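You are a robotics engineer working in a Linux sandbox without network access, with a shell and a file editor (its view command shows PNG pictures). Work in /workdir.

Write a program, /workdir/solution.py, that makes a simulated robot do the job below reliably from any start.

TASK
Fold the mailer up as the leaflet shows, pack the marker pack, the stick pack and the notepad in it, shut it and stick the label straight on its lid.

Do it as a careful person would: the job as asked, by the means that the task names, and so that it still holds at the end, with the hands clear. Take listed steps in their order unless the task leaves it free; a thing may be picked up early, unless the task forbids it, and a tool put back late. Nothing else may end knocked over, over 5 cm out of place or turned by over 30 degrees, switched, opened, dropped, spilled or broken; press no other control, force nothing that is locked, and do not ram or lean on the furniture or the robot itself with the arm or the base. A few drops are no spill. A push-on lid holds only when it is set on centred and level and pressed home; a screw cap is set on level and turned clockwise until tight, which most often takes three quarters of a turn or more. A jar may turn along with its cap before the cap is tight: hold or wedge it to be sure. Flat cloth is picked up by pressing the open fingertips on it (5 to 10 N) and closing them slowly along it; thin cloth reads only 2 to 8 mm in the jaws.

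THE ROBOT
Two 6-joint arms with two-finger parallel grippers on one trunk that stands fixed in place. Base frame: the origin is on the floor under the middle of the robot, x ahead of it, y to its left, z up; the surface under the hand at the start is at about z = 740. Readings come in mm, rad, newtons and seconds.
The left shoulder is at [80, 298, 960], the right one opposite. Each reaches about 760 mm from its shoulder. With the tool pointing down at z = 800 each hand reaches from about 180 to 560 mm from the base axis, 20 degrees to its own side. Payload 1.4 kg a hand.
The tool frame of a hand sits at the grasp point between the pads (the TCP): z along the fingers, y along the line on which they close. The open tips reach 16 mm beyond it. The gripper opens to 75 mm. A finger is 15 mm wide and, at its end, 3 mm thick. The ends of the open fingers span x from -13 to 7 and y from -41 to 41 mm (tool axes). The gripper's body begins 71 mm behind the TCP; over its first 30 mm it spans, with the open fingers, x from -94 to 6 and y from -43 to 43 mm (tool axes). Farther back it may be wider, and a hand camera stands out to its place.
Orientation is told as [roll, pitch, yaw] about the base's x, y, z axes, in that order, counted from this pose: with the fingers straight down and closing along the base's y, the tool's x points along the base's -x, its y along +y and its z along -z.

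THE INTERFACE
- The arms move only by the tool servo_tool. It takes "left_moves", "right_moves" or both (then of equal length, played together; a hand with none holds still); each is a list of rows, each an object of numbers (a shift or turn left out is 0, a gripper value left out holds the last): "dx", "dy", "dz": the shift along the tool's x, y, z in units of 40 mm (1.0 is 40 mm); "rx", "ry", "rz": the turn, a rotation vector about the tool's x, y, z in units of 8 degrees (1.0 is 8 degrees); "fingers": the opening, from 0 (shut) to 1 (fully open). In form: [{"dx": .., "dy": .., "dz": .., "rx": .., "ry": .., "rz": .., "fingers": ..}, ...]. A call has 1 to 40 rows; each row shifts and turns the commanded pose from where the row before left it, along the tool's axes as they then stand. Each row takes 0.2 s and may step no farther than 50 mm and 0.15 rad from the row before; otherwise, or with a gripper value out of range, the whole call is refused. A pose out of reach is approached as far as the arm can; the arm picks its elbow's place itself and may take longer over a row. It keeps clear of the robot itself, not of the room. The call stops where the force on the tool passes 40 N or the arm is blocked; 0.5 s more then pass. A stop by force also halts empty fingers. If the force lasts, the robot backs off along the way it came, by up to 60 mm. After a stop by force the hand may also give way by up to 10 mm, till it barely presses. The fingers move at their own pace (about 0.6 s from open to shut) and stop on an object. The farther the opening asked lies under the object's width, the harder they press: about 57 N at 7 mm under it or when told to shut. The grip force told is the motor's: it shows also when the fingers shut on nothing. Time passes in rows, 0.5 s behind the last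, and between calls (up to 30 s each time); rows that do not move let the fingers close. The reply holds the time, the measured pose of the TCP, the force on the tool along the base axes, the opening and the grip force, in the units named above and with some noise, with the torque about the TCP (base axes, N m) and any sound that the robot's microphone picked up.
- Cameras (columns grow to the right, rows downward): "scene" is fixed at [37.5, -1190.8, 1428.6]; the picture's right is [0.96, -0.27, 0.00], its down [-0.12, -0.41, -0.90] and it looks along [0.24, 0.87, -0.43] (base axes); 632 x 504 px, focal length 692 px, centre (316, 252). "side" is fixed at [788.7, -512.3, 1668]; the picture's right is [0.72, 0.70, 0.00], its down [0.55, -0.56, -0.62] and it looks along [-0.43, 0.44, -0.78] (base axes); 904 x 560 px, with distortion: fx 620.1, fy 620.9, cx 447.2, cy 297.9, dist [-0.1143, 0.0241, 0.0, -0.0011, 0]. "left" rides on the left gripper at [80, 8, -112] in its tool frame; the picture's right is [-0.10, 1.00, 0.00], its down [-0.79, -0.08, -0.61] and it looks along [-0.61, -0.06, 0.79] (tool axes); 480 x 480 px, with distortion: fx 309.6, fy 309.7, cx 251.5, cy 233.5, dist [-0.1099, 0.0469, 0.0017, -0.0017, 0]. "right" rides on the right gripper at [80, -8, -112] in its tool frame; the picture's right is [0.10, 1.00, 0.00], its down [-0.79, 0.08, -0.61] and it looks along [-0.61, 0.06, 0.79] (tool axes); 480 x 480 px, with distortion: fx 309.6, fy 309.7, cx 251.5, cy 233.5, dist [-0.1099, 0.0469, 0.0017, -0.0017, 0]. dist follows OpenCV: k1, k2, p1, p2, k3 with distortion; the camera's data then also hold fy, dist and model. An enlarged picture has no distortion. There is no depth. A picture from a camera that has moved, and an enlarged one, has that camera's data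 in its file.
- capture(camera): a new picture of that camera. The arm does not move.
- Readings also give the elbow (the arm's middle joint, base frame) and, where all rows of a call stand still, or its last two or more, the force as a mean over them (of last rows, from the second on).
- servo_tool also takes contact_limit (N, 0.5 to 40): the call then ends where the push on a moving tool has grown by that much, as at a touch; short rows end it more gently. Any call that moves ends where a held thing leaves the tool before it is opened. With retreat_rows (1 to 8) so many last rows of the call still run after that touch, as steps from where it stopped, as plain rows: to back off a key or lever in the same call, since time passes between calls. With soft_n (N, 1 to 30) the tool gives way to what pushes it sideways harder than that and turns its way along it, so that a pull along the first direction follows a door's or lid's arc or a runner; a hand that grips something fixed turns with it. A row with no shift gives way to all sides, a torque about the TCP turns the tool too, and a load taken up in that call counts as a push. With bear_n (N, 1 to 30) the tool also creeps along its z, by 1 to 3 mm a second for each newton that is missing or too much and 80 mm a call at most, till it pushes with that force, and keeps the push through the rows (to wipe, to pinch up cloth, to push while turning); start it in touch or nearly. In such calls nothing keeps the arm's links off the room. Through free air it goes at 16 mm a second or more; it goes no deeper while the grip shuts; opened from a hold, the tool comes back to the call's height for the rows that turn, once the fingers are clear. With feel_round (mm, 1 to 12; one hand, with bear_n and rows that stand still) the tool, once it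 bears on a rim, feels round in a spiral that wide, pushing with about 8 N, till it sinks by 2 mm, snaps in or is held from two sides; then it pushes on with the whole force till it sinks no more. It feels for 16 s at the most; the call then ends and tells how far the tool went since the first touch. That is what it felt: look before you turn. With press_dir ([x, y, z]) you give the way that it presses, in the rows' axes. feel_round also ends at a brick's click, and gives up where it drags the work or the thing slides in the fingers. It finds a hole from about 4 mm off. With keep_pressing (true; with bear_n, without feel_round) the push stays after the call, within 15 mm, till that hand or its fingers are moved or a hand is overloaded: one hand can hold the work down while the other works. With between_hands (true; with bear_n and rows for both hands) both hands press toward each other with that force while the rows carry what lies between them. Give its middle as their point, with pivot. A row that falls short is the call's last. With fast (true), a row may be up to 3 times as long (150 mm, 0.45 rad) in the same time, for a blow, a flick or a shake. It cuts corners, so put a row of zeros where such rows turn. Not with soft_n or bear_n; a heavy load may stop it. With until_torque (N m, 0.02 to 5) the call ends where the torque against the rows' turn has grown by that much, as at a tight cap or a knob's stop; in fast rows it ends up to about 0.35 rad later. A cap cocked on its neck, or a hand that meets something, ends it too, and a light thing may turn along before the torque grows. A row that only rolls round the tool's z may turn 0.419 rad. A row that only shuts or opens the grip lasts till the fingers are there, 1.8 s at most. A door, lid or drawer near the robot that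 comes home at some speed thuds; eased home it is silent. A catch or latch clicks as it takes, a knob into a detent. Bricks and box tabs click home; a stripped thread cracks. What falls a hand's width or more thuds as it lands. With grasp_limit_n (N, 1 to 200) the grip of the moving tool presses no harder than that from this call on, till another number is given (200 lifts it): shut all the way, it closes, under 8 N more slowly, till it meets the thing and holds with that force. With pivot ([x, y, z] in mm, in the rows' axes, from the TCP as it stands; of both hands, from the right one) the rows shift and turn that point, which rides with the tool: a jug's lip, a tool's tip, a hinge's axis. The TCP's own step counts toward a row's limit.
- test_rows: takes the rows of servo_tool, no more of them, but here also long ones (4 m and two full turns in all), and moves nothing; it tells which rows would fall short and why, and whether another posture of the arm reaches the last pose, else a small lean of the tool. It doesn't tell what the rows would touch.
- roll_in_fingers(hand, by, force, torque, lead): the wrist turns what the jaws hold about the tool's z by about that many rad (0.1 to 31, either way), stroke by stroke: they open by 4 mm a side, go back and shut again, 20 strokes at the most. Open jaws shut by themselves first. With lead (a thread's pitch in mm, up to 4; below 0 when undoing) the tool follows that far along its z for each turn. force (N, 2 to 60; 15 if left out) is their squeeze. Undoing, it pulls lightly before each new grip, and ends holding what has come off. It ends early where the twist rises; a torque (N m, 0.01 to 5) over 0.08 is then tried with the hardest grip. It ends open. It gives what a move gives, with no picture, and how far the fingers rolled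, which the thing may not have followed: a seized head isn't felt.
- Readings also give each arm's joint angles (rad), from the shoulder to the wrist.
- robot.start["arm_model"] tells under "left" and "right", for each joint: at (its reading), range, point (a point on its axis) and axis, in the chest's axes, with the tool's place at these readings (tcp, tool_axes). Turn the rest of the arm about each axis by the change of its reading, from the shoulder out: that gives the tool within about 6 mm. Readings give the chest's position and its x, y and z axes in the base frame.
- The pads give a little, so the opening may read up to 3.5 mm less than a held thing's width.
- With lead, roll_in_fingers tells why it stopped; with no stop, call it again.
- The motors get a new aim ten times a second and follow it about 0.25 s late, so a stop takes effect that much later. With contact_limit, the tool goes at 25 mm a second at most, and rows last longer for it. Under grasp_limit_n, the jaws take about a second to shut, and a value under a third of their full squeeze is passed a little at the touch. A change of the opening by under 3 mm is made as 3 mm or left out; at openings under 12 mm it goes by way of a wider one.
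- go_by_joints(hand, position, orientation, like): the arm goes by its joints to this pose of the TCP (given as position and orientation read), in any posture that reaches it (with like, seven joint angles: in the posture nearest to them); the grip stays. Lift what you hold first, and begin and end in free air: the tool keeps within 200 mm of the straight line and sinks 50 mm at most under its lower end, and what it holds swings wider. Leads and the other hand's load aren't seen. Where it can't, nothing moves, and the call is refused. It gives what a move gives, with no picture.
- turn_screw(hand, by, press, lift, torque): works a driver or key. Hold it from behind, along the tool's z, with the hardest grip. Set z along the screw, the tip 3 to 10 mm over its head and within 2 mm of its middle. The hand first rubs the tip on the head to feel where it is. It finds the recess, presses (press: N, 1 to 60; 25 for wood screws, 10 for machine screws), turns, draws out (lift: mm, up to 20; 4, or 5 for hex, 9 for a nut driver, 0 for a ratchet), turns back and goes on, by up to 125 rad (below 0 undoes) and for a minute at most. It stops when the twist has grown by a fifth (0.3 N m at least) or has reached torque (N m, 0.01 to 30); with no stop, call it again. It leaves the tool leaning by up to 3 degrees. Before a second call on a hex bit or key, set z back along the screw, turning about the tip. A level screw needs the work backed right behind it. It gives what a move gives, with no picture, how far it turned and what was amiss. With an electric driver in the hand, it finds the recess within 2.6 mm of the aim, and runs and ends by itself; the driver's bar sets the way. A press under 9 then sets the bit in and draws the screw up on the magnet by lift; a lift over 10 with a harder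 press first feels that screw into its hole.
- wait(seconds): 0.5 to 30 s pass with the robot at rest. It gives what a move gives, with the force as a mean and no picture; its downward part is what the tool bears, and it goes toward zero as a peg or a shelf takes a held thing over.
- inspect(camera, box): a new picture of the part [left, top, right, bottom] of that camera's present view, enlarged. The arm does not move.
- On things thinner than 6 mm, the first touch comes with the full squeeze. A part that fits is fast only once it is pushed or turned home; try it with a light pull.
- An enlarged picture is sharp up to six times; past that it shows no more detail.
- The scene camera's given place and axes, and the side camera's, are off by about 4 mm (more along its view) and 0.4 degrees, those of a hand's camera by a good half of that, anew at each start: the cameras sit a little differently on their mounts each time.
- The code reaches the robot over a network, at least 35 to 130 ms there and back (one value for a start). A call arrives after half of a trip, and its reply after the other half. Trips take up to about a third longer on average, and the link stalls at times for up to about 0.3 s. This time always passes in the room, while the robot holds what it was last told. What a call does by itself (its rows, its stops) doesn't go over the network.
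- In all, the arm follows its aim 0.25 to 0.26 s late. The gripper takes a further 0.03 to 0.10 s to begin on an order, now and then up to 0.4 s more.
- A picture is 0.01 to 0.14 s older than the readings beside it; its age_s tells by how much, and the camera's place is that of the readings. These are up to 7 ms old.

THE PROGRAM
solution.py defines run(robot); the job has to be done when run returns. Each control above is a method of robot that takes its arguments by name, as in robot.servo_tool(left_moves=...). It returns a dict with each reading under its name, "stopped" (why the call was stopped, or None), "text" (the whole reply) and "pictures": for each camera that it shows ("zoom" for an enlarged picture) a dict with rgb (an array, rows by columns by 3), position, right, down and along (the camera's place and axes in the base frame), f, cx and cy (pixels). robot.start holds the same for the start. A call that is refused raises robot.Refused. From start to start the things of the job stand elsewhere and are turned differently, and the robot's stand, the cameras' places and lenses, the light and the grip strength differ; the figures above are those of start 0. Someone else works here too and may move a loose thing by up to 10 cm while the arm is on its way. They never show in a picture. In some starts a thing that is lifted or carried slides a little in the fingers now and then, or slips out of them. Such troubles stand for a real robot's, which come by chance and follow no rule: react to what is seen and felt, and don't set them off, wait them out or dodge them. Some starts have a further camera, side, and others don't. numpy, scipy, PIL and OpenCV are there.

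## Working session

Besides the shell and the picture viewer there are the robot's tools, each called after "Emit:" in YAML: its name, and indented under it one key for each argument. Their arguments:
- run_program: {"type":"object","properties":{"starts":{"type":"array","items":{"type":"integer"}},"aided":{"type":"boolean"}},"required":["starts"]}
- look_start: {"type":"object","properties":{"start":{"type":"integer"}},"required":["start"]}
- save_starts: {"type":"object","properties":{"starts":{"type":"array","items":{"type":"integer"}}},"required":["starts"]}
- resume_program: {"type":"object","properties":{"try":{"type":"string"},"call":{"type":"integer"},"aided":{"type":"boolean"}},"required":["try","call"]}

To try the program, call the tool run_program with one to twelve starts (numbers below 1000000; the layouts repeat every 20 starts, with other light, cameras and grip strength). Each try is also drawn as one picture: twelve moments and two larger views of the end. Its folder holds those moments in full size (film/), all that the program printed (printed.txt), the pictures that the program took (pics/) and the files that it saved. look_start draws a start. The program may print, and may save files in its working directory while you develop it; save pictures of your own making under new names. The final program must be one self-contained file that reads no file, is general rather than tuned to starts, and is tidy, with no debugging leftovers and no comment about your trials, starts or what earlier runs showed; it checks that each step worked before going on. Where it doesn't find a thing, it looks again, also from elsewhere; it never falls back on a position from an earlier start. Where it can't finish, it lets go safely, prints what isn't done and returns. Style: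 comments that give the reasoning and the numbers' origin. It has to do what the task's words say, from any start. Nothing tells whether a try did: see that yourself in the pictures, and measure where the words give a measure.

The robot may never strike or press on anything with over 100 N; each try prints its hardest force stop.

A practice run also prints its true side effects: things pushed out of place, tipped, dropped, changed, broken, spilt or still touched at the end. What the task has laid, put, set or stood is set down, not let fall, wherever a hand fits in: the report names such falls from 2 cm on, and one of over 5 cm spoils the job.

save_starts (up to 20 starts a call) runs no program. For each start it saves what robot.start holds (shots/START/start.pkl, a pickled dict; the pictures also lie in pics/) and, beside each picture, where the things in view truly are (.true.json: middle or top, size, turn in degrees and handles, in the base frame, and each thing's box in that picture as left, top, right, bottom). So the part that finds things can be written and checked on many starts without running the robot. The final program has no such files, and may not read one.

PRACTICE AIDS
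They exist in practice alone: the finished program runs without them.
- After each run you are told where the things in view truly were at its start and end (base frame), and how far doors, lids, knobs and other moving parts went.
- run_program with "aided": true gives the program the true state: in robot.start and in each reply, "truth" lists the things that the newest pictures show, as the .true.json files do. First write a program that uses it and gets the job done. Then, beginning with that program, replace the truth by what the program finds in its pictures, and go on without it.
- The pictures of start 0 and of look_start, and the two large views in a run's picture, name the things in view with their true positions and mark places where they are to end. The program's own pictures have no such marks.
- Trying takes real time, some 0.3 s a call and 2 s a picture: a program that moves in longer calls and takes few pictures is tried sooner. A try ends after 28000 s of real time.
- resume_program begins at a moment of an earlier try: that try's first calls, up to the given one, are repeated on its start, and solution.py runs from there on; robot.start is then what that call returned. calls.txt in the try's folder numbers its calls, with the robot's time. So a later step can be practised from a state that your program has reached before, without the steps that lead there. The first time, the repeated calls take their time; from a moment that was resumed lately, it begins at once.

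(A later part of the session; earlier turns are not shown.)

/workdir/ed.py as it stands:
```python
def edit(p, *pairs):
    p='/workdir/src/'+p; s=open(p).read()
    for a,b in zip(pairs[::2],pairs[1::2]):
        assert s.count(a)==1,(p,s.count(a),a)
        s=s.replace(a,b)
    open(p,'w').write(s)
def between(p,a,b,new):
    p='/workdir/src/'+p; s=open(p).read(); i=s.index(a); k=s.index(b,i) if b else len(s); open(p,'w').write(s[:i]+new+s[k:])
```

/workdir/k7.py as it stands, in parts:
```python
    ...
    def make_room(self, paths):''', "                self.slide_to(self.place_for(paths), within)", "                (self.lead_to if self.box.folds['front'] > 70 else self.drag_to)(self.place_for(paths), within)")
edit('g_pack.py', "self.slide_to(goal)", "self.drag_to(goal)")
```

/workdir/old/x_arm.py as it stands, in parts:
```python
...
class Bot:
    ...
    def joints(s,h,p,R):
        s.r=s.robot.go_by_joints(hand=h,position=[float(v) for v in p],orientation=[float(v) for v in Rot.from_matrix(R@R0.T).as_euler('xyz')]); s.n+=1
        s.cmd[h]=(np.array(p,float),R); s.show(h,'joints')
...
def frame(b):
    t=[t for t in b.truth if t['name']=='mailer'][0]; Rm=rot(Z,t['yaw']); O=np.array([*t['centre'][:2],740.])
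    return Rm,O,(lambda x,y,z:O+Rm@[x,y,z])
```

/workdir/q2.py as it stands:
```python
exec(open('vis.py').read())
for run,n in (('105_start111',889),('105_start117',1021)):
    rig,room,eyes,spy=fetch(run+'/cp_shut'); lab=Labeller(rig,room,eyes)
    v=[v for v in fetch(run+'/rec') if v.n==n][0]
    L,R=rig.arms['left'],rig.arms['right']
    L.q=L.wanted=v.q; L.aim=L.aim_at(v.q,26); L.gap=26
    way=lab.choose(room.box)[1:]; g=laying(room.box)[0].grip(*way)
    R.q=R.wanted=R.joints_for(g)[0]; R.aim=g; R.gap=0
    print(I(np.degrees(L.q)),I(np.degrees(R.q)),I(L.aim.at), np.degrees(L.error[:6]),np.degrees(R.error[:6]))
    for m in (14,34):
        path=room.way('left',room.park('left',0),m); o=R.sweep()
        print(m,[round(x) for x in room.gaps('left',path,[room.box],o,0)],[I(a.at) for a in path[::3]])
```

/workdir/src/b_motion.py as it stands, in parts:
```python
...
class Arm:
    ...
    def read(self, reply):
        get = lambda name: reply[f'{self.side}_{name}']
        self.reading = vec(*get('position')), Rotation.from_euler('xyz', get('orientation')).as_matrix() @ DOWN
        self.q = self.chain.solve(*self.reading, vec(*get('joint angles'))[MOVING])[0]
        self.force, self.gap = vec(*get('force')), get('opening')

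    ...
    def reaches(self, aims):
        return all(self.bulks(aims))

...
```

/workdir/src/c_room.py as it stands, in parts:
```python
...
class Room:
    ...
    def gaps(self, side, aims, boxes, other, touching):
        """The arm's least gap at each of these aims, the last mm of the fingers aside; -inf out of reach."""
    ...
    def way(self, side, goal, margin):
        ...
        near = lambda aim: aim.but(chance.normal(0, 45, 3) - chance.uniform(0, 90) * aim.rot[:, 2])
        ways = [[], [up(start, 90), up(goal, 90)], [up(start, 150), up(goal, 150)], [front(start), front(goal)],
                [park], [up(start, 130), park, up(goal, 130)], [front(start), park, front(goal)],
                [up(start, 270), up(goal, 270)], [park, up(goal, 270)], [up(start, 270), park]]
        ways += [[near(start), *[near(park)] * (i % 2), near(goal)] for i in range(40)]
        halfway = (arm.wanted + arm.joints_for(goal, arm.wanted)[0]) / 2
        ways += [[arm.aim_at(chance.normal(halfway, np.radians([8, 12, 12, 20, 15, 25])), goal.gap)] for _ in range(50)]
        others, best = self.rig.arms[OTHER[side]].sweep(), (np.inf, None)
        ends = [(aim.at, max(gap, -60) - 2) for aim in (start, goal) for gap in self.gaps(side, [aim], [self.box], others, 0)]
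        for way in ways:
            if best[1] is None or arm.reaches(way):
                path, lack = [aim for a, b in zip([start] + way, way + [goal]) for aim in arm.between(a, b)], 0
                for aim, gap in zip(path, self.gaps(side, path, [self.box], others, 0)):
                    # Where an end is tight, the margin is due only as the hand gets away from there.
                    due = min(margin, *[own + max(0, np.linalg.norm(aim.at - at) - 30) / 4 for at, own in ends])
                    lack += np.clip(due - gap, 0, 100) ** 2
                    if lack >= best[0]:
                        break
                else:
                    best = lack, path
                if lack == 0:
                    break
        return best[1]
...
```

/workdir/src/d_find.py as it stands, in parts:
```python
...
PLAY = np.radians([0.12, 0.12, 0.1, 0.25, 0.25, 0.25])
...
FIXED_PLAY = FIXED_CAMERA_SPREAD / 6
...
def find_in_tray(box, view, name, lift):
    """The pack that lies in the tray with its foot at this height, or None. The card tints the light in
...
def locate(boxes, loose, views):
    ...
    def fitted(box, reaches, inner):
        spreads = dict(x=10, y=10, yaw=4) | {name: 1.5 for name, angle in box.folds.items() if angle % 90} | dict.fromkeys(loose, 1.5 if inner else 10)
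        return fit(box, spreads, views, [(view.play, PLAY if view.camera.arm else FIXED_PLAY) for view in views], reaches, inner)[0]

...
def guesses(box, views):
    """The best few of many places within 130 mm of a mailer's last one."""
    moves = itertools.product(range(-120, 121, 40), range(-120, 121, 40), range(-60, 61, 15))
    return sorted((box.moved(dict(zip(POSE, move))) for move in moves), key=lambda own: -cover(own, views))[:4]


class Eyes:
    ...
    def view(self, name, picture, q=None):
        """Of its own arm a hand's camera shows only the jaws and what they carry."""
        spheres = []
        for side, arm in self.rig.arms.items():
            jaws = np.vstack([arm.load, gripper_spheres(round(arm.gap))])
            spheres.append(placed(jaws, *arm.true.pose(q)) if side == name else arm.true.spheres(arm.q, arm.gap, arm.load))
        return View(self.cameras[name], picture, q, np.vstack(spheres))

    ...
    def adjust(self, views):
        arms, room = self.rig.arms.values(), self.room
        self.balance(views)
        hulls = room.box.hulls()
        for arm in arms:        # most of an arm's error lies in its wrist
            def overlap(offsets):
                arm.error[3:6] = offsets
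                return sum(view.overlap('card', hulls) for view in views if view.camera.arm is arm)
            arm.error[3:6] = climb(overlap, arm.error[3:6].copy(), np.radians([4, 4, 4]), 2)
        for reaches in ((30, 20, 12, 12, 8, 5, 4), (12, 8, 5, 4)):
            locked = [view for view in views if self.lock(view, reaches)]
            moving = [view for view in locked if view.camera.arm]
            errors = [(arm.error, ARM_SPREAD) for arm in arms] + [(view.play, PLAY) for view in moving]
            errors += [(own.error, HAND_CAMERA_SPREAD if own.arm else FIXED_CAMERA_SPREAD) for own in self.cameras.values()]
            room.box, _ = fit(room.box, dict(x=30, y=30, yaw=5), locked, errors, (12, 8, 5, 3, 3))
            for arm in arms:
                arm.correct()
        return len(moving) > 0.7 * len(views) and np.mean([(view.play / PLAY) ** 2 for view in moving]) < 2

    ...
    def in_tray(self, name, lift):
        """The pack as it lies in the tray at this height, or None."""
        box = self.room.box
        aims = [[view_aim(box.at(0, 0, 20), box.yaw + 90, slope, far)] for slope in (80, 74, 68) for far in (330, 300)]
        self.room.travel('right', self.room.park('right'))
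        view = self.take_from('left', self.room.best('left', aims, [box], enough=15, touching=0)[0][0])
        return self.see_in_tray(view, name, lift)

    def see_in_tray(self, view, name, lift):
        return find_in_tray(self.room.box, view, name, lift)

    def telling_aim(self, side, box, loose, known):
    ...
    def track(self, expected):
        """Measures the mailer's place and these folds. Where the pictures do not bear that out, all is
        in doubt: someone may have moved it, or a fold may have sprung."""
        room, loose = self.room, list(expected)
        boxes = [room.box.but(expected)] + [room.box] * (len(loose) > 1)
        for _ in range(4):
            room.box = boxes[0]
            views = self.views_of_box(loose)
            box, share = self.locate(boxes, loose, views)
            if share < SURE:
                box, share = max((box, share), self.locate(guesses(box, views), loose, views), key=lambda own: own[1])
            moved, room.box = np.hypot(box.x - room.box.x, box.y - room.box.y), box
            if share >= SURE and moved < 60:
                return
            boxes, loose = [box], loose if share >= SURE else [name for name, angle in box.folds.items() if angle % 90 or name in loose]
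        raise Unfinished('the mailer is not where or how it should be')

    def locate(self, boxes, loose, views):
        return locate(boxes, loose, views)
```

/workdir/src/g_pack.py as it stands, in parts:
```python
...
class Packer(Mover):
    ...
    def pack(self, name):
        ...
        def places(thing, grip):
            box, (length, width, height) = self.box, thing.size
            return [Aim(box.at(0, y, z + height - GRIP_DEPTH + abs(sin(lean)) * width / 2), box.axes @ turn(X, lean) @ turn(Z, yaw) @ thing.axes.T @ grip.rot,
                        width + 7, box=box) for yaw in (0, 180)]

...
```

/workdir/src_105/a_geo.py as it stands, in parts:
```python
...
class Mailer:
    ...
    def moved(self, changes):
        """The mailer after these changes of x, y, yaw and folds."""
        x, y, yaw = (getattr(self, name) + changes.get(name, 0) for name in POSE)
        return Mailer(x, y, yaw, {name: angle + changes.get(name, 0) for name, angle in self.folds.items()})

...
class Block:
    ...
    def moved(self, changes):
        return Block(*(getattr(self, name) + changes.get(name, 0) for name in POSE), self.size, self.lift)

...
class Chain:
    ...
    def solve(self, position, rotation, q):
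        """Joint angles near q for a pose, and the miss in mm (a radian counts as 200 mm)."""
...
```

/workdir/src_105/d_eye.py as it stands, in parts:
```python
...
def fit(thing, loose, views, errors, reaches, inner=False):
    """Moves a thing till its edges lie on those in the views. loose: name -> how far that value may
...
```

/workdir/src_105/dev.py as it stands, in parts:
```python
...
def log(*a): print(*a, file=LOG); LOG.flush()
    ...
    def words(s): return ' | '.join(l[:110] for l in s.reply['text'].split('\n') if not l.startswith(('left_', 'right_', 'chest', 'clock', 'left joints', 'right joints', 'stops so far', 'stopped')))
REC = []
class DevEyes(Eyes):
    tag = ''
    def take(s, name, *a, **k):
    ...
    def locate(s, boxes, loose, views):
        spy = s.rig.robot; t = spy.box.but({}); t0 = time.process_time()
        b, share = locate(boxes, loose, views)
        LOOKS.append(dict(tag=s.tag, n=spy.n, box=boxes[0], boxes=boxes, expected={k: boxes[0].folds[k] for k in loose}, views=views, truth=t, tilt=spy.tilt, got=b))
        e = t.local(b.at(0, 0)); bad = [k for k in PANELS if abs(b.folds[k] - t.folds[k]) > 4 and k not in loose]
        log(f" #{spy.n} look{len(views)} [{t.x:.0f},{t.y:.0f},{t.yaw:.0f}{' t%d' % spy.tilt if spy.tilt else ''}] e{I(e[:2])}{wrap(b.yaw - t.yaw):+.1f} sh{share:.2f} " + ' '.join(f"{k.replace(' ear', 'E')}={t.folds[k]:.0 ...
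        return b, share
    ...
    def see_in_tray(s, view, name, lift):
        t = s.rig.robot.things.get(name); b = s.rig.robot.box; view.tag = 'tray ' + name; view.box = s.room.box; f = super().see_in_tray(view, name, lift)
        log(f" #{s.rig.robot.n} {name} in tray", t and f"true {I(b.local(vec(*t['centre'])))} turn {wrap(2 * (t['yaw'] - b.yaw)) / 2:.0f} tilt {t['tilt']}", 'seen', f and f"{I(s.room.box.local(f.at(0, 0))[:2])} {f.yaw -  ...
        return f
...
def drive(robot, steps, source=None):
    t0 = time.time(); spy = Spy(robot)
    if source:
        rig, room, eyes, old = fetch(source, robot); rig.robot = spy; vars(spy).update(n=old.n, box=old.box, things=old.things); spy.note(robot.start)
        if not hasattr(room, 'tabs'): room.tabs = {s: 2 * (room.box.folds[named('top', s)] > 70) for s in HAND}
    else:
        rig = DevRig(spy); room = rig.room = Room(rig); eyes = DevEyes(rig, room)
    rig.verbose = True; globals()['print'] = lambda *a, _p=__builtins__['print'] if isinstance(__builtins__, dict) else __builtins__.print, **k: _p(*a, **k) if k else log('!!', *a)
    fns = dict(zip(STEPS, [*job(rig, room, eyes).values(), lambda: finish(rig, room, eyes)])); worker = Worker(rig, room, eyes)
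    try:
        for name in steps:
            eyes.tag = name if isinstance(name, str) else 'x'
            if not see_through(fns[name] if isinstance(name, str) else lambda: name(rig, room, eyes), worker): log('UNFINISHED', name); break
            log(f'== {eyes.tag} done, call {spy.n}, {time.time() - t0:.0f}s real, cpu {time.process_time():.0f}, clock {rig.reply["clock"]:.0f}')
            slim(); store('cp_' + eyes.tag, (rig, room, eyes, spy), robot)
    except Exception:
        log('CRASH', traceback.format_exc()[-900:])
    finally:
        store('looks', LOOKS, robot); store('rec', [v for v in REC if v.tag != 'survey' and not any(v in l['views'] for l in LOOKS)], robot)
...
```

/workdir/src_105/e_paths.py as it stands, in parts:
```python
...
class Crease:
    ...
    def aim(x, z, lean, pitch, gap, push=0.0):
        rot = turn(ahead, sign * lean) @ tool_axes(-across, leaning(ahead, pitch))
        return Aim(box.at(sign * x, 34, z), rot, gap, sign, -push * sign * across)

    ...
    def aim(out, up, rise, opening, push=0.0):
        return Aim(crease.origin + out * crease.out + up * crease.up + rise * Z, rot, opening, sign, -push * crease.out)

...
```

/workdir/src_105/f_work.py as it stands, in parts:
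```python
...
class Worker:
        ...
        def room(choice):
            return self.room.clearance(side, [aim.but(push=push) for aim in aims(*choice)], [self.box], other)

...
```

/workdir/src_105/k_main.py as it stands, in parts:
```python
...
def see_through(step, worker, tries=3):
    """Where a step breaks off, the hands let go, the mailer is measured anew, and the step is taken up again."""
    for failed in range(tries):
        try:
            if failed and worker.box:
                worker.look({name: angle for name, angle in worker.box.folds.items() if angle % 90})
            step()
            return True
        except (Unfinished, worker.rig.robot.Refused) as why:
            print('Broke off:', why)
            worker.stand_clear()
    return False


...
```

```bash
cd /workdir && export OMP_NUM_THREADS=1; cat > e1.py <<'E'
exec(open('ed.py').read())
edit('c_room.py', "ends = [(aim.at, max(gap, -60) - 2) for aim in (start, goal) for gap in self.gaps(side, [aim], [self.box], others, 0)]",
"ends = [(aim.at, gap - 2) for aim in (start, goal) for gap in self.gaps(side, [aim], [self.box], others, 0) if gap > -np.inf]",
"due = min(margin, *[own + max(0, np.linalg.norm(aim.at - at) - 30) / 4 for at, own in ends])",
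"due = min([margin] + [own + max(0, np.linalg.norm(aim.at - at) - 30) / 4 for at, own in ends])")
E
python3 e1.py; time python3 q2.py | cut -c1-200; sed -n 1,162p src/e_paths.py
```

```text
(43,36,51,83,94,-100) (61,49,73,51,145,-27) (441,33,998) [ 0.3 -0.5  0.2  1.1  1.4  4.1] [-0.2  0.1 -0.3  3.1 -0.6 -2.4]
14 [29, 34, 42, 55, 69, 82, 95, 111, 128, 135, 138, 140, 157, 152, 136, 117, 101, 91, 85, 83, 79, 74, 75] ['(441,49,1016)', '(442,100,1068)', '(443,151,1120)', '(444,203,1173)', '(431,246,1183)', '(38
34 [29, 34, 42, 55, 69, 82, 95, 111, 128, 135, 138, 140, 157, 152, 136, 117, 101, 91, 85, 83, 79, 74, 75] ['(441,49,1016)', '(442,100,1068)', '(443,151,1120)', '(444,203,1173)', '(431,246,1183)', '(38
(43,39,44,86,97,-95) (60,48,74,48,144,-31) (448,30,1001) [-0.5  0.1  0.3  1.2 -3.5 -1. ] [-0.1  0.   0.4  1.2 -0.1 -2.8]
14 [44, 54, 63, 76, 93, 111, 123, 106, 91, 79, 68, 61, 56, 56, 58, 64, 73] ['(462,52,1006)', '(502,120,1022)', '(543,189,1039)', '(468,232,1006)', '(392,274,973)', '(316,316,941)']
34 [44, 54, 63, 76, 93, 111, 123, 106, 91, 79, 68, 61, 56, 56, 58, 64, 73] ['(462,52,1006)', '(502,120,1022)', '(543,189,1039)', '(468,232,1006)', '(392,274,973)', '(316,316,941)']


# ------------------------------------------------- the ways of the fingertips

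HAND = {-1: 'left', 1: 'right'}       # the hand on each side of the mailer's x
SIGN = {'left': -1, 'right': 1}
SETTING = 8                           # seconds that a crease takes to set while it is held


class Crease:
    """The crease of a panel where it now lies: `out` points along the unfolded panel and `up` is
    the side that it folds to. `along` picks a place on the crease, as on the flat blank."""

    def __init__(self, box, name, along):
        parent, point, axis, _ = PANELS[name]
        rot, shift = box.frames()[parent]
        self.origin = rot @ (vec(*point, 0) * (1 - abs(axis)) + along * abs(axis)) + shift
        self.axis, self.up = rot @ axis, rot[:, 2]
        self.out = np.cross(self.up, self.axis)

    def radial(self, angle):
        return cos(angle) * self.out + sin(angle) * self.up

    def at(self, angle, radius):
        return self.origin + radius * self.radial(angle)

    def force(self, angle, inward, onward=0.0):
        return onward * self.radial(angle + 90) - inward * self.radial(angle)

    def pad(self, lean, finger, pitch=0.0):
        """Tool axes that turn the pad of one finger toward the crease, the tip ahead. A pitch
        along the crease, away from the robot, lengthens the reach."""
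        pointing = cos(pitch) * leaning(-self.out, lean) + sin(pitch) * np.sign(self.axis[0]) * self.axis
        return tool_axes(finger * self.out, pointing)


def peel_path(crease, length, push, finger, top=28, gap=75):
    """No finger gets under the flat card, so a pad pushes against its edge and lifts it by friction."""
    rot = crease.pad(6 if gap > 60 else 10, finger)
    at = lambda angle, radius, *force: Aim(crease.at(angle, radius) - CARD / 2 * Z, rot, gap, finger, crease.force(angle, *force))
    return [at(0, length + 10, 0), at(0, length, min(push, 8), -6), at(0, length, push, -5),
            *[at(angle, length, push, min(push / 4, 0.3 * angle)) for angle in (3, 6, 9, *np.linspace(12, top, int(top / 14)))]]


def fold_path(crease, length, start, end, finger, gap=75, pitch=0):
    """Wedges the pad under the raised edge, which rides 12 mm above the tip, and goes on with
    the tip on the panel's face."""
    aims = []
    for angle in [start, *range(int(start) + 12, end, 14), end]:
        rot = crease.pad(np.interp(angle, (60, 120), (24, 10)), finger, np.interp(angle, (30, 90), (0, pitch)))
        at = crease.at(angle, length) + 12 * rot[:, 2] if angle < 66 else crease.at(angle, length - 14)
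        at[2] = max(at[2], TABLE + 3)
        aims.append(Aim(at + CARD / 2 * crease.radial(angle - 90), rot, np.interp(angle, (90, 140), (gap, min(gap, 55))), finger,
                        crease.force(angle, np.interp(angle, (30, 65), (3, 0)), 2)))
    return [aims[0].but(15 * crease.out, push=0 * Z)] + aims


def lift_path(box, sign):
    """Wedges the pad under a side flap's peeled edge and pushes the flap upright. It curls on
    the way, so the tip draws in."""
    crease = Crease(box, named('outer', sign), 0)
    return [Aim(crease.at(angle, radius), crease.pad(lean, -sign), 75, -sign, crease.force(angle, push, push))
            for angle, radius, lean, push in ((0.5, 152, 26, 0), (0.5, 128, 26, 2), (10, 122, 26, 1.5), (25, 116, 26, 1),
                                              (45, 108, 22, 1), (65, 98, 15, 1), (82, 90, 8, 1))]


def wall_grips(box, side):
    """A hand reaches in over its own side and pinches the front wall."""
    across, ahead, _ = box.axes.T
    return [Aim(Crease(box, 'front', SIGN[side] * x).at(box.folds['front'], 45), tool_axes(finger * ahead, leaning(-SIGN[side] * across, pitch)),
                26, box=box.without('front')) for x, pitch in ((62, 35), (46, 48), (40, 15)) for finger in (1, -1)]


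def twist_path(crease, radius, angles, slant, finger):
    """The jaws hold a panel at this radius and turn it. They point along the crease, downward,
    slanted toward the crease by so many degrees."""
    along = crease.axis * -np.sign(crease.axis[2] or 1)
    aims = []
    for angle in angles:
        rot = tool_axes(finger * crease.radial(angle + 90), cos(slant) * along - sin(slant) * crease.radial(angle))
        aims.append(Aim(crease.at(angle, radius) + 16 * rot[:, 2], rot, -10))
    return aims


def raise_path(box, sign, start, end, last=37):
    """The jaws hold a standing back ear and turn it, and with it the back wall, about the
    wall's crease. The tool ends at the tilt `last`; past 40 degrees its camera would meet the
    front wall."""
    aims, (across, ahead, _) = [], box.axes.T
    for angle in np.linspace(start, end, int((end - start) / 8) + 2):
        tcp = Crease(box.but({'back': angle}), named('back ear', sign), 104).at(92, 42)
        rot = tool_axes(-across, leaning(ahead, last + angle - end))
        aims.append(Aim(tcp + 16 * rot[:, 2] + 12 * ahead * (angle > start), rot, -10, push=-3 * Z * (angle > start)))
    return aims


def roll_path(box, sign):
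    """The fingertips raise a side flap's outer wall; any higher, they would only curl the flap. The
    outer finger keeps that wall up while the inner one turns the inner wall down over the ears. The
    tool ends tilted so far that the edge of its body, 87 mm behind the tips, can press on the roll."""
    across, ahead, _ = box.axes.T

    def aim(x, z, lean, pitch, gap, push=0.0):
        rot = turn(ahead, sign * lean) @ tool_axes(-across, leaning(ahead, pitch))
        return Aim(box.at(sign * x, 34, z), rot, gap, sign, -push * sign * across)

    return [aim(235, 30, 45, 40, 8), aim(190, 30, 45, 40, 8, 1), aim(167, 47, 45, 42, 10, 1), aim(141, 68, 45, 46, 16, 1.5),
            aim(113, 82, 45, 50, 32, 2), aim(94, 91, 45, 50, 45, 2), aim(76, 95, 45, 50, 54, 2), aim(62, 84, 40, 50, 60, 2),
            aim(57, 66, 22, 50, 54, 1), aim(61, 50, 5, 50, 46), aim(70, 38, 0, 50, 36), aim(84, 31, 0, 50, 22), aim(94, 29, 0, 50, 13)]


def back_ear_path(box, sign, start=12, end=155):
    return fold_path(Crease(box, named('back ear', sign), 90), 60, start, end, -sign, pitch=22)


def tray_paths(box):
    """For each hand, the aims that take the most reach or room while the tray is folded."""
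    paths = {}
    for sign, side in HAND.items():
        ear = Crease(box.but({'front': 88}), named('front ear', sign), -108)
        peels = peel_path(Crease(box, named('back ear', sign), 90), 60, 6, -sign), peel_path(Crease(box, named('top', sign), 0), 70, 9, -sign)
        paths[side] = [*roll_path(box, sign)[:5], lift_path(box, sign)[0], *back_ear_path(box, sign)[::3], peels[0][2], peels[1][0],
                       *twist_path(ear, 40, (20, 150), 0, sign), *raise_path(box, sign, 0, 32, 42)[::5]]
    return paths


def wing_twist(box, sign, end=105, pitch=50):
    crease, start = Crease(box, named('wing', sign), 207), box.folds[named('wing', sign)]
    return twist_path(crease, 38, np.linspace(start, end, 9), pitch, sign)


def wing_squeeze(box, sign, gap=15, pitch=55):
    """From the side, the near finger ploughs a half-folded wing on past square. By then the far
    finger lies behind the lid, so that shutting the jaws folds the wing on."""
    crease = Crease(box, named('wing', sign), 198)
    rot = tool_axes(sign * crease.up, leaning(-crease.out, pitch))

    def aim(out, up, rise, opening, push=0.0):
        return Aim(crease.origin + out * crease.out + up * crease.up + rise * Z, rot, opening, sign, -push * crease.out)

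    return [aim(62, 28, 0, 50), aim(36, 30, 0, 50), aim(22, 40, 0, 56, 2), aim(6, 44, 6, 58, 2), aim(-12, 42, 14, 58, 2),
            aim(-26, 36, 14, 48, 2), aim(-28, gap - CARD / 2, 14, gap, 2)]


def flap_paths(box):
    """The right jaws take the tuck flap and turn it level, which is as far as the wrist goes; then
    they fold it on by pushing the lid back, and draw the lid upright again. Folded to 120
    degrees the flap keeps the spring that holds the lid shut."""
    plans = []
    for slant, x in ((28, 25), (15, 35), (40, 40)):
        def aim(lid, angle, tilt=None, gap=-10):
            then = box.but({'lid': lid, 'flap': angle})
            crease = Crease(then, 'flap', x)
            tilt = angle if tilt is None else tilt
            rot = tool_axes(crease.radial(tilt + 90), -sin(slant) * box.axes[:, 0] - cos(slant) * crease.radial(tilt))
            return Aim(crease.at(angle, 30), rot, gap, box=then.without('flap'))
        first = aim(box.folds['lid'], box.folds['flap'], max(box.folds['flap'], 22))
        plans.append([first.but(-45 * first.rot[:, 2], gap=46), first, aim(0, 40), aim(-5, 66), aim(-12, 92),
                      *[aim(lean, 84 - lean) for lean in (-24, -36, -20, -4, 14, 2)]])
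    return plans


real	0m5.596s
user	0m5.531s
sys	0m0.056s
```

```bash
cd /workdir && cat mk.sh mkx.sh && sed -n 1,160p src/a_geo.py && sed -n 200,256p src/d_eye.py && ./mk.sh src/[a-c]_*.py src/d_eye.py src/d_find.py src/[e-k]_*.py && python3 - <<'E'
import ast,re,collections
s=open('solution.py').read(); t=ast.parse(s)
names=collections.Counter(re.findall(r'[A-Za-z_]\w*',s))
for n in ast.walk(t):
    if isinstance(n,(ast.FunctionDef,ast.ClassDef)) and names[n.name]<2: print('unused',n.name)
    if isinstance(n,ast.Name) and isinstance(n.ctx,ast.Store) and names[n.id]<2: print('unused var',n.id,n.lineno)
    if isinstance(n,ast.FunctionDef):
        body={x.id for x in ast.walk(n) if isinstance(x,ast.Name) and isinstance(x.ctx,ast.Load)}
        for x in ast.walk(n):
            if isinstance(x,ast.Name) and isinstance(x.ctx,ast.Store) and x.id not in body and x.id!='_': print('unused local',n.name,x.id)
        for a in n.args.args:
            if a.arg not in body and a.arg!='self': print('unused arg',n.name,a.arg)
print(len(s.split('\n')), max(map(len,s.split('\n'))), sum(len(l)>130 for l in s.split('\n')), sum(len(l)>120 for l in s.split('\n')))
E
```

```text
#!/bin/bash
cat "$@" > /workdir/solution.py && python3 -m py_compile /workdir/solution.py && echo built
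#!/bin/bash
cd /workdir; ./mk.sh src/[a-c]_*.py src/d_eye.py src/d_find.py $(ls src/[e-k]_*.py) src/dev.py ${1:-exp.py}
import contextlib
import copy
import functools
import itertools
import re

import cv2
import numpy as np
from scipy import ndimage
from scipy.optimize import least_squares
from scipy.spatial.distance import cdist
from scipy.spatial.transform import Rotation

X, Y, Z = np.eye(3)
TABLE = 740.0                          # height of the table top
DOWN = np.diag([-1.0, 1.0, -1.0])      # tool axes at roll = pitch = yaw = 0
OTHER = {'left': 'right', 'right': 'left'}
POSE = ('x', 'y', 'yaw')


class Unfinished(Exception):
    """The job cannot go on; the text tells why."""


def vec(*values):
    return np.array(values, float)


def unit(v):
    return v / np.linalg.norm(v)


def cos(degrees):
    return np.cos(np.radians(degrees))


def sin(degrees):
    return np.sin(np.radians(degrees))


def turn(axis, degrees=None):
    """Rotation matrix about an axis, or of a rotation vector in rad."""
    axis = np.asarray(axis, float)
    return cv2.Rodrigues(axis if degrees is None else unit(axis) * np.radians(degrees))[0]


def turn_vector(rotation):
    return Rotation.from_matrix(rotation).as_rotvec()


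def wrap(degrees):
    return (degrees + 180) % 360 - 180


def climb(worth, start, steps, halvings):
    """Goes from the start to ever better values, by steps along one axis that are halved at each top."""
    best, steps = (worth(start), start), np.diag(np.array(steps, float))
    for _ in range(halvings + 1):
        for _ in range(12):
            top = max(((worth(best[1] + step), best[1] + step) for step in (*steps, *-steps)), key=lambda own: own[0])
            if top[0] <= best[0]:
                break
            best = top
        steps /= 2
    return best[1]


# ---------------------------------------------------------------- the mailer

CARD = 3.0      # thickness; the creases turn about the middle of the card


def _both_halves(half):
    return half + [(-x, y) for x, y in half[::-1]]


def _panels():
    """The flat blank as measured in pictures from above: name -> (parent, point on the crease,
    crease axis, outline). The origin is the middle of the base, y points to the lid, and a
    positive angle lifts a panel off the table. A trailing + or - tells the side in x."""
    panels = {
        'base': (None, None, None, _both_halves([(103.4, -64.5), (103.4, 64)])),
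        'front': ('base', (0, -64.5), -X, _both_halves([(100.5, -64.5), (100.5, -128.8)])),
        'back': ('base', (0, 64), X, _both_halves([(100.5, 64), (100.5, 129)])),
        'lid': ('back', (0, 129), X, _both_halves([(92.5, 129), (92.5, 253.8)])),
        'flap': ('lid', (0, 253.8), X, _both_halves(
            [(87.7, 253.8), (87.7, 293), (84.3, 302.6), (77.4, 309.8), (68, 313.2)]))}
    ear = [(100.5, 67.2), (157, 67.2), (160.5, 71), (160.5, 111.5), (135, 125.2), (100.5, 127.5)]
    sides = {
        'front ear': ('front', ear[0][0], [(x, -y) for x, y in ear]),
        'back ear': ('back', ear[0][0], ear),
        'outer': ('base', 103.4, [(103.4, -65.6), (169, -65.6), (169, 65.6), (103.4, 65.6)]),
        'top': ('outer', 169, [(169, -62), (175.6, -62), (175.6, 62), (169, 62)]),
        'inner': ('top', 175.6, [(175.6, -62), (238.7, -59.5), (238.7, 59.5), (175.6, 62)]),
        'wing': ('lid', 92.5, [(92.5, 131), (103, 133.6), (117.2, 141.8), (131, 156.8),
                               (140.5, 170.7), (148.4, 185), (148.3, 228), (92.5, 247.5)])}
    for sign, mark in ((1, '+'), (-1, '-')):
        for name, (parent, crease, outline) in sides.items():
            panels[name + mark] = (parent + mark if parent in sides else parent, (sign * crease, 0),
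                                   -sign * Y, [(sign * x, y) for x, y in outline])
    return panels


PANELS = _panels()
BLANK = [panel[3] for panel in PANELS.values()]


def named(part, side):
    return part + ('+' if side > 0 else '-')


class Mailer:
    """Where the mailer stands and how far each crease is folded, in degrees."""

    worked = ()         # panels that the fingers are meant to touch

    def __init__(self, x, y, yaw, folds=None):
        self.x, self.y, self.yaw = x, y, yaw
        self.folds = dict.fromkeys(PANELS, 0.0) | (folds or {})

    def but(self, folds):
        return Mailer(self.x, self.y, self.yaw, self.folds | folds)

    def without(self, *panels):
        box = self.but({})
        box.worked = panels
        return box

    @property
    def axes(self):
        return turn(Z, self.yaw)

    def at(self, x, y, z=0.0):
        """A point of the mailer's frame (z from the table up) in the base frame."""
        return vec(self.x, self.y, TABLE) + self.axes @ vec(x, y, z)

    def local(self, points):
        return (points - self.at(0, 0)) @ self.axes

    def frames(self):
        """For each panel (R, t): R @ (x, y, 0) + t is where its flat point (x, y) now is."""
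        frames = {'base': (self.axes, self.at(0, 0, CARD / 2))}
        for name, (parent, point, axis, _) in PANELS.items():
            if parent:
                (rot, shift), own, point = frames[parent], turn(axis, self.folds[name]), vec(*point, 0)
                frames[name] = rot @ own, shift + rot @ (point - own @ point)
        return frames

    def moved(self, changes):
        """The mailer after these changes of x, y, yaw and folds."""
        x, y, yaw = (getattr(self, name) + changes.get(name, 0) for name in POSE)
        return Mailer(x, y, yaw, {name: angle + changes.get(name, 0) for name, angle in self.folds.items()})

    def hulls(self):
        return [np.array(PANELS[name][3]) @ rot[:, :2].T + shift for name, (rot, shift) in self.frames().items()]

    def slabs(self):
        return [(*frame, tuple(PANELS[name][3]), CARD) for name, frame in self.frames().items()]


        index, local, way, points, clear = (part[seen] for part in (index, local, way, points, clear))
        if not len(points):
            return index, local, way, np.zeros(0)
        pixel = np.linalg.norm(points - eye, axis=1).mean() / self.lens[0]
        step = max(pixel, 0.5, reach / 25)
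        offsets = step * np.arange(-int(reach / step) - 5, int(reach / step) + 6)
        (red, green, blue, _), free = self.colours(points[:, None] + offsets[:, None] * way[:, None])
        yellow, light = np.minimum(red, green) - blue, red + green + blue + 30
        card, clear = yellow / light, clear[:, None]
        drop = np.where(clear, yellow[:, :-2] - yellow[:, 2:], abs(light[:, :-2] - light[:, 2:]))
        before, peak, after = drop[:, 2:-4], drop[:, 3:-3], drop[:, 4:-2]
        strong = np.where(clear, (peak > 0.2 * yellow[:, 1:-7]) & (card[:, 1:-7] > 0.13) & (card[:, 8:] < 0.1), peak > 0.13 * light[:, 4:-4])
        good = (peak >= before) & (peak > after) & strong & free[:, :-8] & free[:, 8:]
        places = offsets[4:-4] + step * (after - before) / np.maximum(2 * (2 * peak - before - after), 1e-6)
        best = np.where(good, abs(places), np.inf).argmin(1)[:, None]
        found = np.where(good.any(1), np.take_along_axis(places, best, 1)[:, 0], np.nan)
        return index, local, way, found


def fit(thing, loose, views, errors, reaches, inner=False):
    """Moves a thing till its edges lie on those in the views. loose: name -> how far that value may
    be off. errors: (array, spreads) of camera and arm errors that are adjusted, in place, as well.
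    Each round looks for edges within one of the reaches. Gives the thing and what is left of the spreads."""
    change = np.zeros(len(loose))
    arrays = [change] + [array for array, _ in errors]
    starts = np.cumsum([0] + [len(array) for array in arrays])
    spread = np.concatenate([list(loose.values())] + [own for _, own in errors])
    solid_at = lambda values: Solid(thing.moved(dict(zip(loose, values))))
    for reach in reaches:
        solid, nudged = solid_at(change), [solid_at(change + 0.01 * e) for e in np.eye(len(loose))]
        rows, offsets = [np.zeros((0, len(spread)))], [np.zeros(0)]
        for view in views:
            index, local, way, found = view.match(solid, reach, inner)
            index, local, way, found = (part[~np.isnan(found)] for part in (index, local, way, found))
            points, (eye, axes) = solid.place(index, local), view.pose()
            own = np.zeros((len(points), len(spread)))
            for column, other in enumerate(nudged):
                own[:, column] = ((other.place(index, local) - points) * way).sum(1) / 0.01
            for array, start in zip(arrays[1:], starts[1:]):
                if any(array is mine for mine in view.errors):
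                    for i in range(len(array)):
                        array[i] += 1e-4
                        eye2, axes2 = view.pose()
                        array[i] -= 1e-4
                        own[:, start + i] = (((points - eye2) @ axes2 @ axes.T + eye - points) * way).sum(1) / 1e-4
            rows.append(own)
            offsets.append(found)
        rows, offsets, now = np.vstack(rows) * spread, np.concatenate(offsets), np.concatenate(arrays) / spread
        step, scale = np.zeros(len(spread)), max(reach / 4, 0.7)
        for _ in range(6):      # neighbouring points share their errors, so each counts as if off by 2 scales
            weighed = rows.T / (4 * scale ** 2 * (1 + ((offsets - rows @ step) / scale) ** 2))
            normal = weighed @ rows + np.eye(len(spread))
            step = np.linalg.solve(normal, weighed @ offsets - now)
        for array, start in zip(arrays, starts):
            array += (step * spread)[start:start + len(array)]
    left = np.sqrt(np.diag(np.linalg.inv(normal))) * spread
    return thing.moved(dict(zip(loose, change))), dict(zip(loose, left))
built
unused run
unused local pack length
unused local places length
unused arg attempt failed
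unused arg attempt failed
unused arg attempt failed
unused arg attempt failed
2644 158 45 100
```

```bash
cd /workdir && export OMP_NUM_THREADS=1; grep -n "least_squares\|copy\.\|re\.search\|fit(" src/[a-k]_*.py | grep -v "^src/dev" | cut -c1-140; cat > e1.py <<'E'
exec(open('ed.py').read())
edit('a_geo.py', "from scipy.optimize import least_squares\n", "", "import contextlib\n", '''"""Folds a mailer, packs it, shuts it and labels it, with two soft arms and cameras that give no depth.

The flat blank is a known shape, so it first serves as the target on which arms and cameras are calibrated.
From then on a model of the mailer (its place and the angle of each crease) is fitted to new pictures after
every step, and the hands' ways are laid out in the mailer's frame. Lengths are in mm, forces in newtons, and
angles in degrees, except those of the joints.
"""
import contextlib
''')
edit('d_eye.py', "Each round looks for edges within one of the reaches. Gives the thing and what is left of the spreads.", "Each round looks for edges within one of the reaches.",
'''    left = np.sqrt(np.diag(np.linalg.inv(normal))) * spread
    return thing.moved(dict(zip(loose, change))), dict(zip(loose, left))
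''', '''    return thing.moved(dict(zip(loose, change)))
''', '''            normal = weighed @ rows + np.eye(len(spread))
            step = np.linalg.solve(normal, weighed @ offsets - now)''', '''            step = np.linalg.solve(weighed @ rows + np.eye(len(spread)), weighed @ offsets - now)''')
edit('d_find.py', "        return fit(box, spreads, views, [(view.play, PLAY if view.camera.arm else FIXED_PLAY) for view in views], reaches, inner)[0]",
"        return fit(box, spreads, views, [(view.play, PLAY if view.camera.arm else FIXED_PLAY) for view in views], reaches, inner)",
"room.box, _ = fit(", "room.box = fit(",
'''        return self.see_in_tray(view, name, lift)

    def see_in_tray(self, view, name, lift):
        return find_in_tray(self.room.box, view, name, lift)
''', '''        return find_in_tray(box, view, name, lift)
''', "box, share = self.locate(boxes, loose, views)", "box, share = locate(boxes, loose, views)", "self.locate(guesses(box, views), loose, views)", "locate(guesses(box, views), loose, views)",
'''

    def locate(self, boxes, loose, views):
        return locate(boxes, loose, views)''', '')
edit('g_pack.py', "box, (length, width, height) = self.box, thing.size", "box, (_, width, height) = self.box, thing.size")
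edit('dev.py', "b, share = locate(boxes, loose, views)", "b, share = _locate(boxes, loose, views)", "f = super().see_in_tray(view, name, lift)", "f = _find_in_tray(s.room.box, view, name, lift)",
"REC = []\n", "REC = []\n_locate, _find_in_tray = locate, find_in_tray\n",
"    rig.verbose = True; ", "    globals().update(locate=eyes.locate, find_in_tray=lambda box, *a: eyes.see_in_tray(*a))\n    rig.verbose = True; ")
edit('k_main.py', '''        except (Unfinished, worker.rig.robot.Refused) as why:
            print('Broke off:', why)
''', '''        except Exception as why:        # whatever it is, the hands have to let go safely
            print('Broke off:', why)
''')
edit('dev.py', "log('!!', *a)", "log('!!', *a, *[traceback.format_exc()[-700:] for e in a if isinstance(e, Exception) and not isinstance(e, Unfinished)])")
E
python3 e1.py; cat mock.py | head -50; cat k8.py
```

```text
src/a_geo.py:10:from scipy.optimize import least_squares
src/a_geo.py:245:        true, rot = copy.copy(self), turn(error[9:])
src/b_motion.py:172:                row = re.search(r'row (\d+)', self.reply['text'])
src/d_eye.py:219:def fit(thing, loose, views, errors, reaches, inner=False):
src/d_find.py:120:        return fit(box, spreads, views, [(view.play, PLAY if view.camera.arm else FIXED_PLAY) for view in views], reaches,
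src/d_find.py:197:        fit(box, {}, [view], [(view.play, 10 * PLAY) if camera.arm else (camera.error, 3 * FIXED_CAMERA_SPREAD)], reaches)
src/d_find.py:256:            room.box, _ = fit(room.box, dict(x=30, y=30, yaw=5), locked, errors, (12, 8, 5, 3, 3))
"""kinematic stand-in robot for smoke tests: follows rows, feels the table/pack heights roughly; eyes are stubs"""
exec(open('/workdir/vis.py').read())
class Mock:
    class Refused(Exception): pass
    def __init__(s, rig, room):
        s.rig, s.room, s.start = rig, room, None; s.pose = {k: [a.reading[0].copy(), a.reading[1].copy(), a.gap] for k, a in rig.arms.items()}; s.r = dict(rig.reply); s.width = 3
    def reply(s):
        r = dict(s.r, stopped=None, text='', clock=s.r['clock'] + 1)
        for k, (p, R, g) in s.pose.items():
            a = s.rig.arms[k]; q = a.chain.solve(p, R, a.q)[0]; j = np.zeros(7); j[MOVING] = q; z = a.aim_at(q, g).at[2]
            r.update({k + '_position': p, k + '_orientation': Rotation.from_matrix(R @ DOWN).as_euler('xyz'), k + '_joint angles': j, k + '_opening': max(g, s.width), k + '_force': [0, 0, max(0, 3 * (s.floor(a.aim_at(q, g).at) - z))]})
        s.r = r; return r
    def floor(s, at): return TABLE
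    def servo_tool(s, left_moves=(), right_moves=(), **kw):
        for k, rows in (('left', left_moves), ('right', right_moves)):
            for w in rows:
                p = s.pose[k]; p[0] = p[0] + p[1] @ vec(w['dx'], w['dy'], w['dz']) * 40; p[1] = p[1] @ turn(np.radians(8 * vec(w['rx'], w['ry'], w['rz']))); p[2] = 75 * w['fingers']
        return s.reply()
    def wait(s, seconds): return s.reply()
    def go_by_joints(s, hand, position, orientation, like=None):
        s.pose[hand][:2] = vec(*position), Rotation.from_euler('xyz', orientation).as_matrix() @ DOWN; return s.reply()
class Blind:
    def __init__(s, eyes): s.room, s.label, s.fixed = eyes.room, eyes.label, []
    def track(s, e): s.room.box = s.room.box.but(e)
    def find_pack(s, n, *a, **k): return s.room.things[n]
    seek_pack = find_pack
    def in_tray(s, *a): return True
def mocked(path):
    rig, room, eyes, spy = fetch(path); m = Mock(rig, room); spy.robot = m; spy.Refused = m.Refused; spy.box = room.box
    for k, a in rig.arms.items(): m.pose[k][:2] = a.told[0].copy(), a.told[1].copy()
    rig.verbose = False
    return rig, room, Blind(eyes), m
exec(open('mock.py').read())
def T(name,f):
    t0=time.time(); n=rig.robot.n
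    try: f()
    except Unfinished as e: print('  UNF',e)
    print(name,rig.robot.n-n,'calls',round(time.time()-t0),'s',I(pose_of(room.box)))
for r in sys.argv[2:]:
  if sys.argv[1]=='lay':
    rig,room,eyes,m=mocked(r+'/cp_survey'); P=Packer(rig,room,eyes); F=Folder(rig,room,eyes); print(r)
    P.nudge=lambda *a: (Packer.nudge(P,*a), print('nudged',a[1],I(room.things[a[1]].at(0,0))))
    P.carry=lambda n,p: (setattr(m,'width',PACKS[n][1]), print('carry',n), Packer.carry(P,n,p), setattr(m,'width',3))[2]
    m.floor=lambda at: TABLE+20*any(t.flat_gap(at)<1 for k,t in room.things.items() if k in PACKS)
    T('lay',P.lay_out); print({k[:4]:I((t.x,t.y,t.yaw)) for k,t in room.things.items()}, 'room',P.room_for(tray_paths,room.box,-99))
    room.box=room.box.but({k:90 for k in PANELS if k[:4] not in ('base','lid','flap','wing')})
    for name in PACKS: T(name,lambda:P.pack(name))
  else:
    rig,room,eyes,m=mocked(r+'/cp_w+'); S=Shutter(rig,room,eyes); L=Labeller(rig,room,eyes)
    S.fingertip=lambda *a,**k: (lambda o:(print('stop',I(room.box.local(o[0][1].at)),I(100*o[0][1].rot[:,2]@room.box.axes),I(100*o[0][1].rot[:,0]@room.box.axes),o[1]),o)[1])(Shutter.fingertip(S,*a,**k))
    T('shut',lambda:S.tuck_in(L.needs(S.best_place)))
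```

```bash
cd /workdir && grep -A1 "held thing left" runs/*/log.txt | grep -E "^\S+-  \.?#[0-9]+ (carry|travel|pick|stick|bring|lead_to|fetch)" | cut -c1-170 | tail -12; echo; grep -l "NOT FOUND" runs/*/log.txt | tr '\n' ' '; echo; for f in runs/1*/log.txt runs/09*/log.txt; do grep -H "in tray true" $f | awk '{ if ($0 !~ /tilt [0-2] /  || $0 ~ /seen None/) print }' ; done | cut -c1-150; grep -h " seen (" runs/1*/log.txt runs/09*/log.txt | grep -v " t0" | head
```

```text
runs/093_start16/log.txt-  #146 travel l(-259,-16,41) e(38,41,0) F(-1,0,-2) o27    > at=(431,105,-102,0) L=(419,-369,815,-82,0,814,816)
runs/096_start23/log.txt-  #127 travel l(-245,-155,37) e(160,108,-4) F(0,-2,-1) o24    > 


runs/101_start22/log.txt: #653 notepad in tray true (-379,27,9) turn -41 tilt 0 seen None
runs/105_start117/log.txt: #670 stick pack in tray true (-489,153,10) turn 13 tilt 0 seen None
runs/093_start12/log.txt: #732 stick pack in tray true (-135,-208,10) turn -3 tilt 0 seen None
runs/093_start12/log.txt: #767 stick pack in tray true (-135,-208,10) turn -3 tilt 0 seen None
runs/093_start12/log.txt: #794 stick pack in tray true (-135,-208,10) turn -3 tilt 0 seen None
runs/093_start12/log.txt: #822 stick pack in tray true (-135,-208,10) turn -3 tilt 0 seen None
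runs/093_start16/log.txt: #551 marker pack in tray true (-334,147,10) turn -8 tilt 0 seen None
runs/093_start16/log.txt: #573 marker pack in tray true (-334,147,10) turn -8 tilt 0 seen None
runs/093_start16/log.txt: #594 marker pack in tray true (-334,147,10) turn -8 tilt 0 seen None
runs/093_start16/log.txt: #615 marker pack in tray true (-334,147,10) turn -8 tilt 0 seen None
runs/093_start19/log.txt: #594 notepad in tray true (-3,2,33) turn -1 tilt 0 seen None
runs/096_start34/log.txt: #518 marker pack in tray true (-351,192,10) turn 38 tilt 0 seen None
runs/096_start34/log.txt: #543 marker pack in tray true (-351,194,10) turn 38 tilt 0 seen None
runs/096_start34/log.txt: #568 marker pack in tray true (-351,194,10) turn 38 tilt 0 seen None
runs/096_start34/log.txt: #593 marker pack in tray true (-351,194,10) turn 38 tilt 0 seen None
runs/096_start34/log.txt: #627 marker pack in tray true (-352,195,10) turn 38 tilt 0 seen None
runs/096_start34/log.txt: #652 marker pack in tray true (-352,195,10) turn 38 tilt 0 seen None
runs/096_start34/log.txt: #678 marker pack in tray true (-353,199,10) turn 39 tilt 0 seen None
runs/096_start34/log.txt: #704 marker pack in tray true (-355,205,10) turn 40 tilt 0 seen None
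runs/096_start34/log.txt: #766 marker pack in tray true (-358,210,10) turn 44 tilt 0 seen None
runs/096_start36/log.txt: #678 marker pack in tray true (-321,138,10) turn -4 tilt 0 seen None
runs/096_start36/log.txt: #704 marker pack in tray true (-321,138,10) turn -4 tilt 0 seen None
runs/096_start36/log.txt: #730 marker pack in tray true (-321,138,10) turn -4 tilt 0 seen None
runs/096_start36/log.txt: #755 marker pack in tray true (-321,138,10) turn -4 tilt 0 seen None
runs/096_start36/log.txt: #791 marker pack in tray true (-321,138,10) turn -4 tilt 0 seen None
runs/096_start36/log.txt: #816 marker pack in tray true (-321,138,10) turn -4 tilt 0 seen None
runs/096_start36/log.txt: #841 marker pack in tray true (-321,138,10) turn -4 tilt 0 seen None
runs/096_start36/log.txt: #867 marker pack in tray true (-321,139,10) turn -4 tilt 0 seen None
runs/096_start36/log.txt: #902 marker pack in tray true (-321,139,10) turn -4 tilt 0 seen None
runs/096_start36/log.txt: #929 marker pack in tray true (-321,139,10) turn -4 tilt 0 seen None
runs/096_start36/log.txt: #954 marker pack in tray true (-321,139,10) turn -4 tilt 0 seen None
runs/096_start36/log.txt: #979 marker pack in tray true (-321,139,10) turn -4 tilt 0 seen None
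 #668 marker pack in tray true (-4,35,13) turn -1 tilt 0 seen (-3,28) 0
 #708 stick pack in tray true (0,-17,13) turn 0 tilt 0 seen (0,-22) 0
 #746 notepad in tray true (-11,4,33) turn 0 tilt 2 seen (-10,1) 0
 #590 marker pack in tray true (0,34,13) turn 1 tilt 0 seen (0,30) 0
 #627 stick pack in tray true (-4,-16,13) turn 1 tilt 0 seen (-3,-17) 0
 #693 notepad in tray true (-1,8,33) turn -1 tilt 2 seen (0,6) 0
 #631 marker pack in tray true (-7,42,13) turn 0 tilt 0 seen (-10,33) 0
 #672 stick pack in tray true (-6,-6,13) turn 0 tilt 0 seen (-7,-5) 0
 #715 notepad in tray true (6,13,33) turn -1 tilt 0 seen (5,10) 0
 #610 marker pack in tray true (2,35,13) turn 0 tilt 0 seen (2,26) 0
```

```bash
cd /workdir && export OMP_NUM_THREADS=1 OPENBLAS_NUM_THREADS=1 && (timeout 550 python3 k8.py lay 105_start116 > k24.txt 2>&1 & timeout 550 python3 k8.py lay 105_start117 > k32.txt 2>&1; wait); grep -v touch k24.txt | cut -c1-200 | tail -20; grep -v touch k32.txt | cut -c1-200 | tail -20; ./mkx.sh; rm -rf runs/0[0-8]*/pics runs/09*/pics
```

```text
105_start116
carry stick pack
carry notepad
lay 37 calls 4 s (400,60,-90)
{'feed': '(450,-366,278)', 'mark': '(616,428,84)', 'note': '(674,265,144)', 'stic': '(390,410,150)'} room 11.897524407373588
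carry marker pack
nudged marker pack (570,407,740)
marker pack 40 calls 4 s (400,60,-90)
carry stick pack
stick pack 29 calls 1 s (400,60,-90)
carry notepad
nudged notepad (625,277,740)
notepad 41 calls 3 s (400,60,-90)
105_start117
carry marker pack
lay 45 calls 19 s (390,45,-90)
{'feed': '(317,-290,260)', 'stic': '(521,505,108)', 'note': '(234,286,58)', 'mark': '(390,430,90)'} room -20.0
carry marker pack
marker pack 28 calls 2 s (390,45,-90)
carry stick pack
stick pack 31 calls 2 s (390,45,-90)
carry notepad
nudged notepad (282,299,740)
notepad 37 calls 3 s (390,45,-90)
built
```

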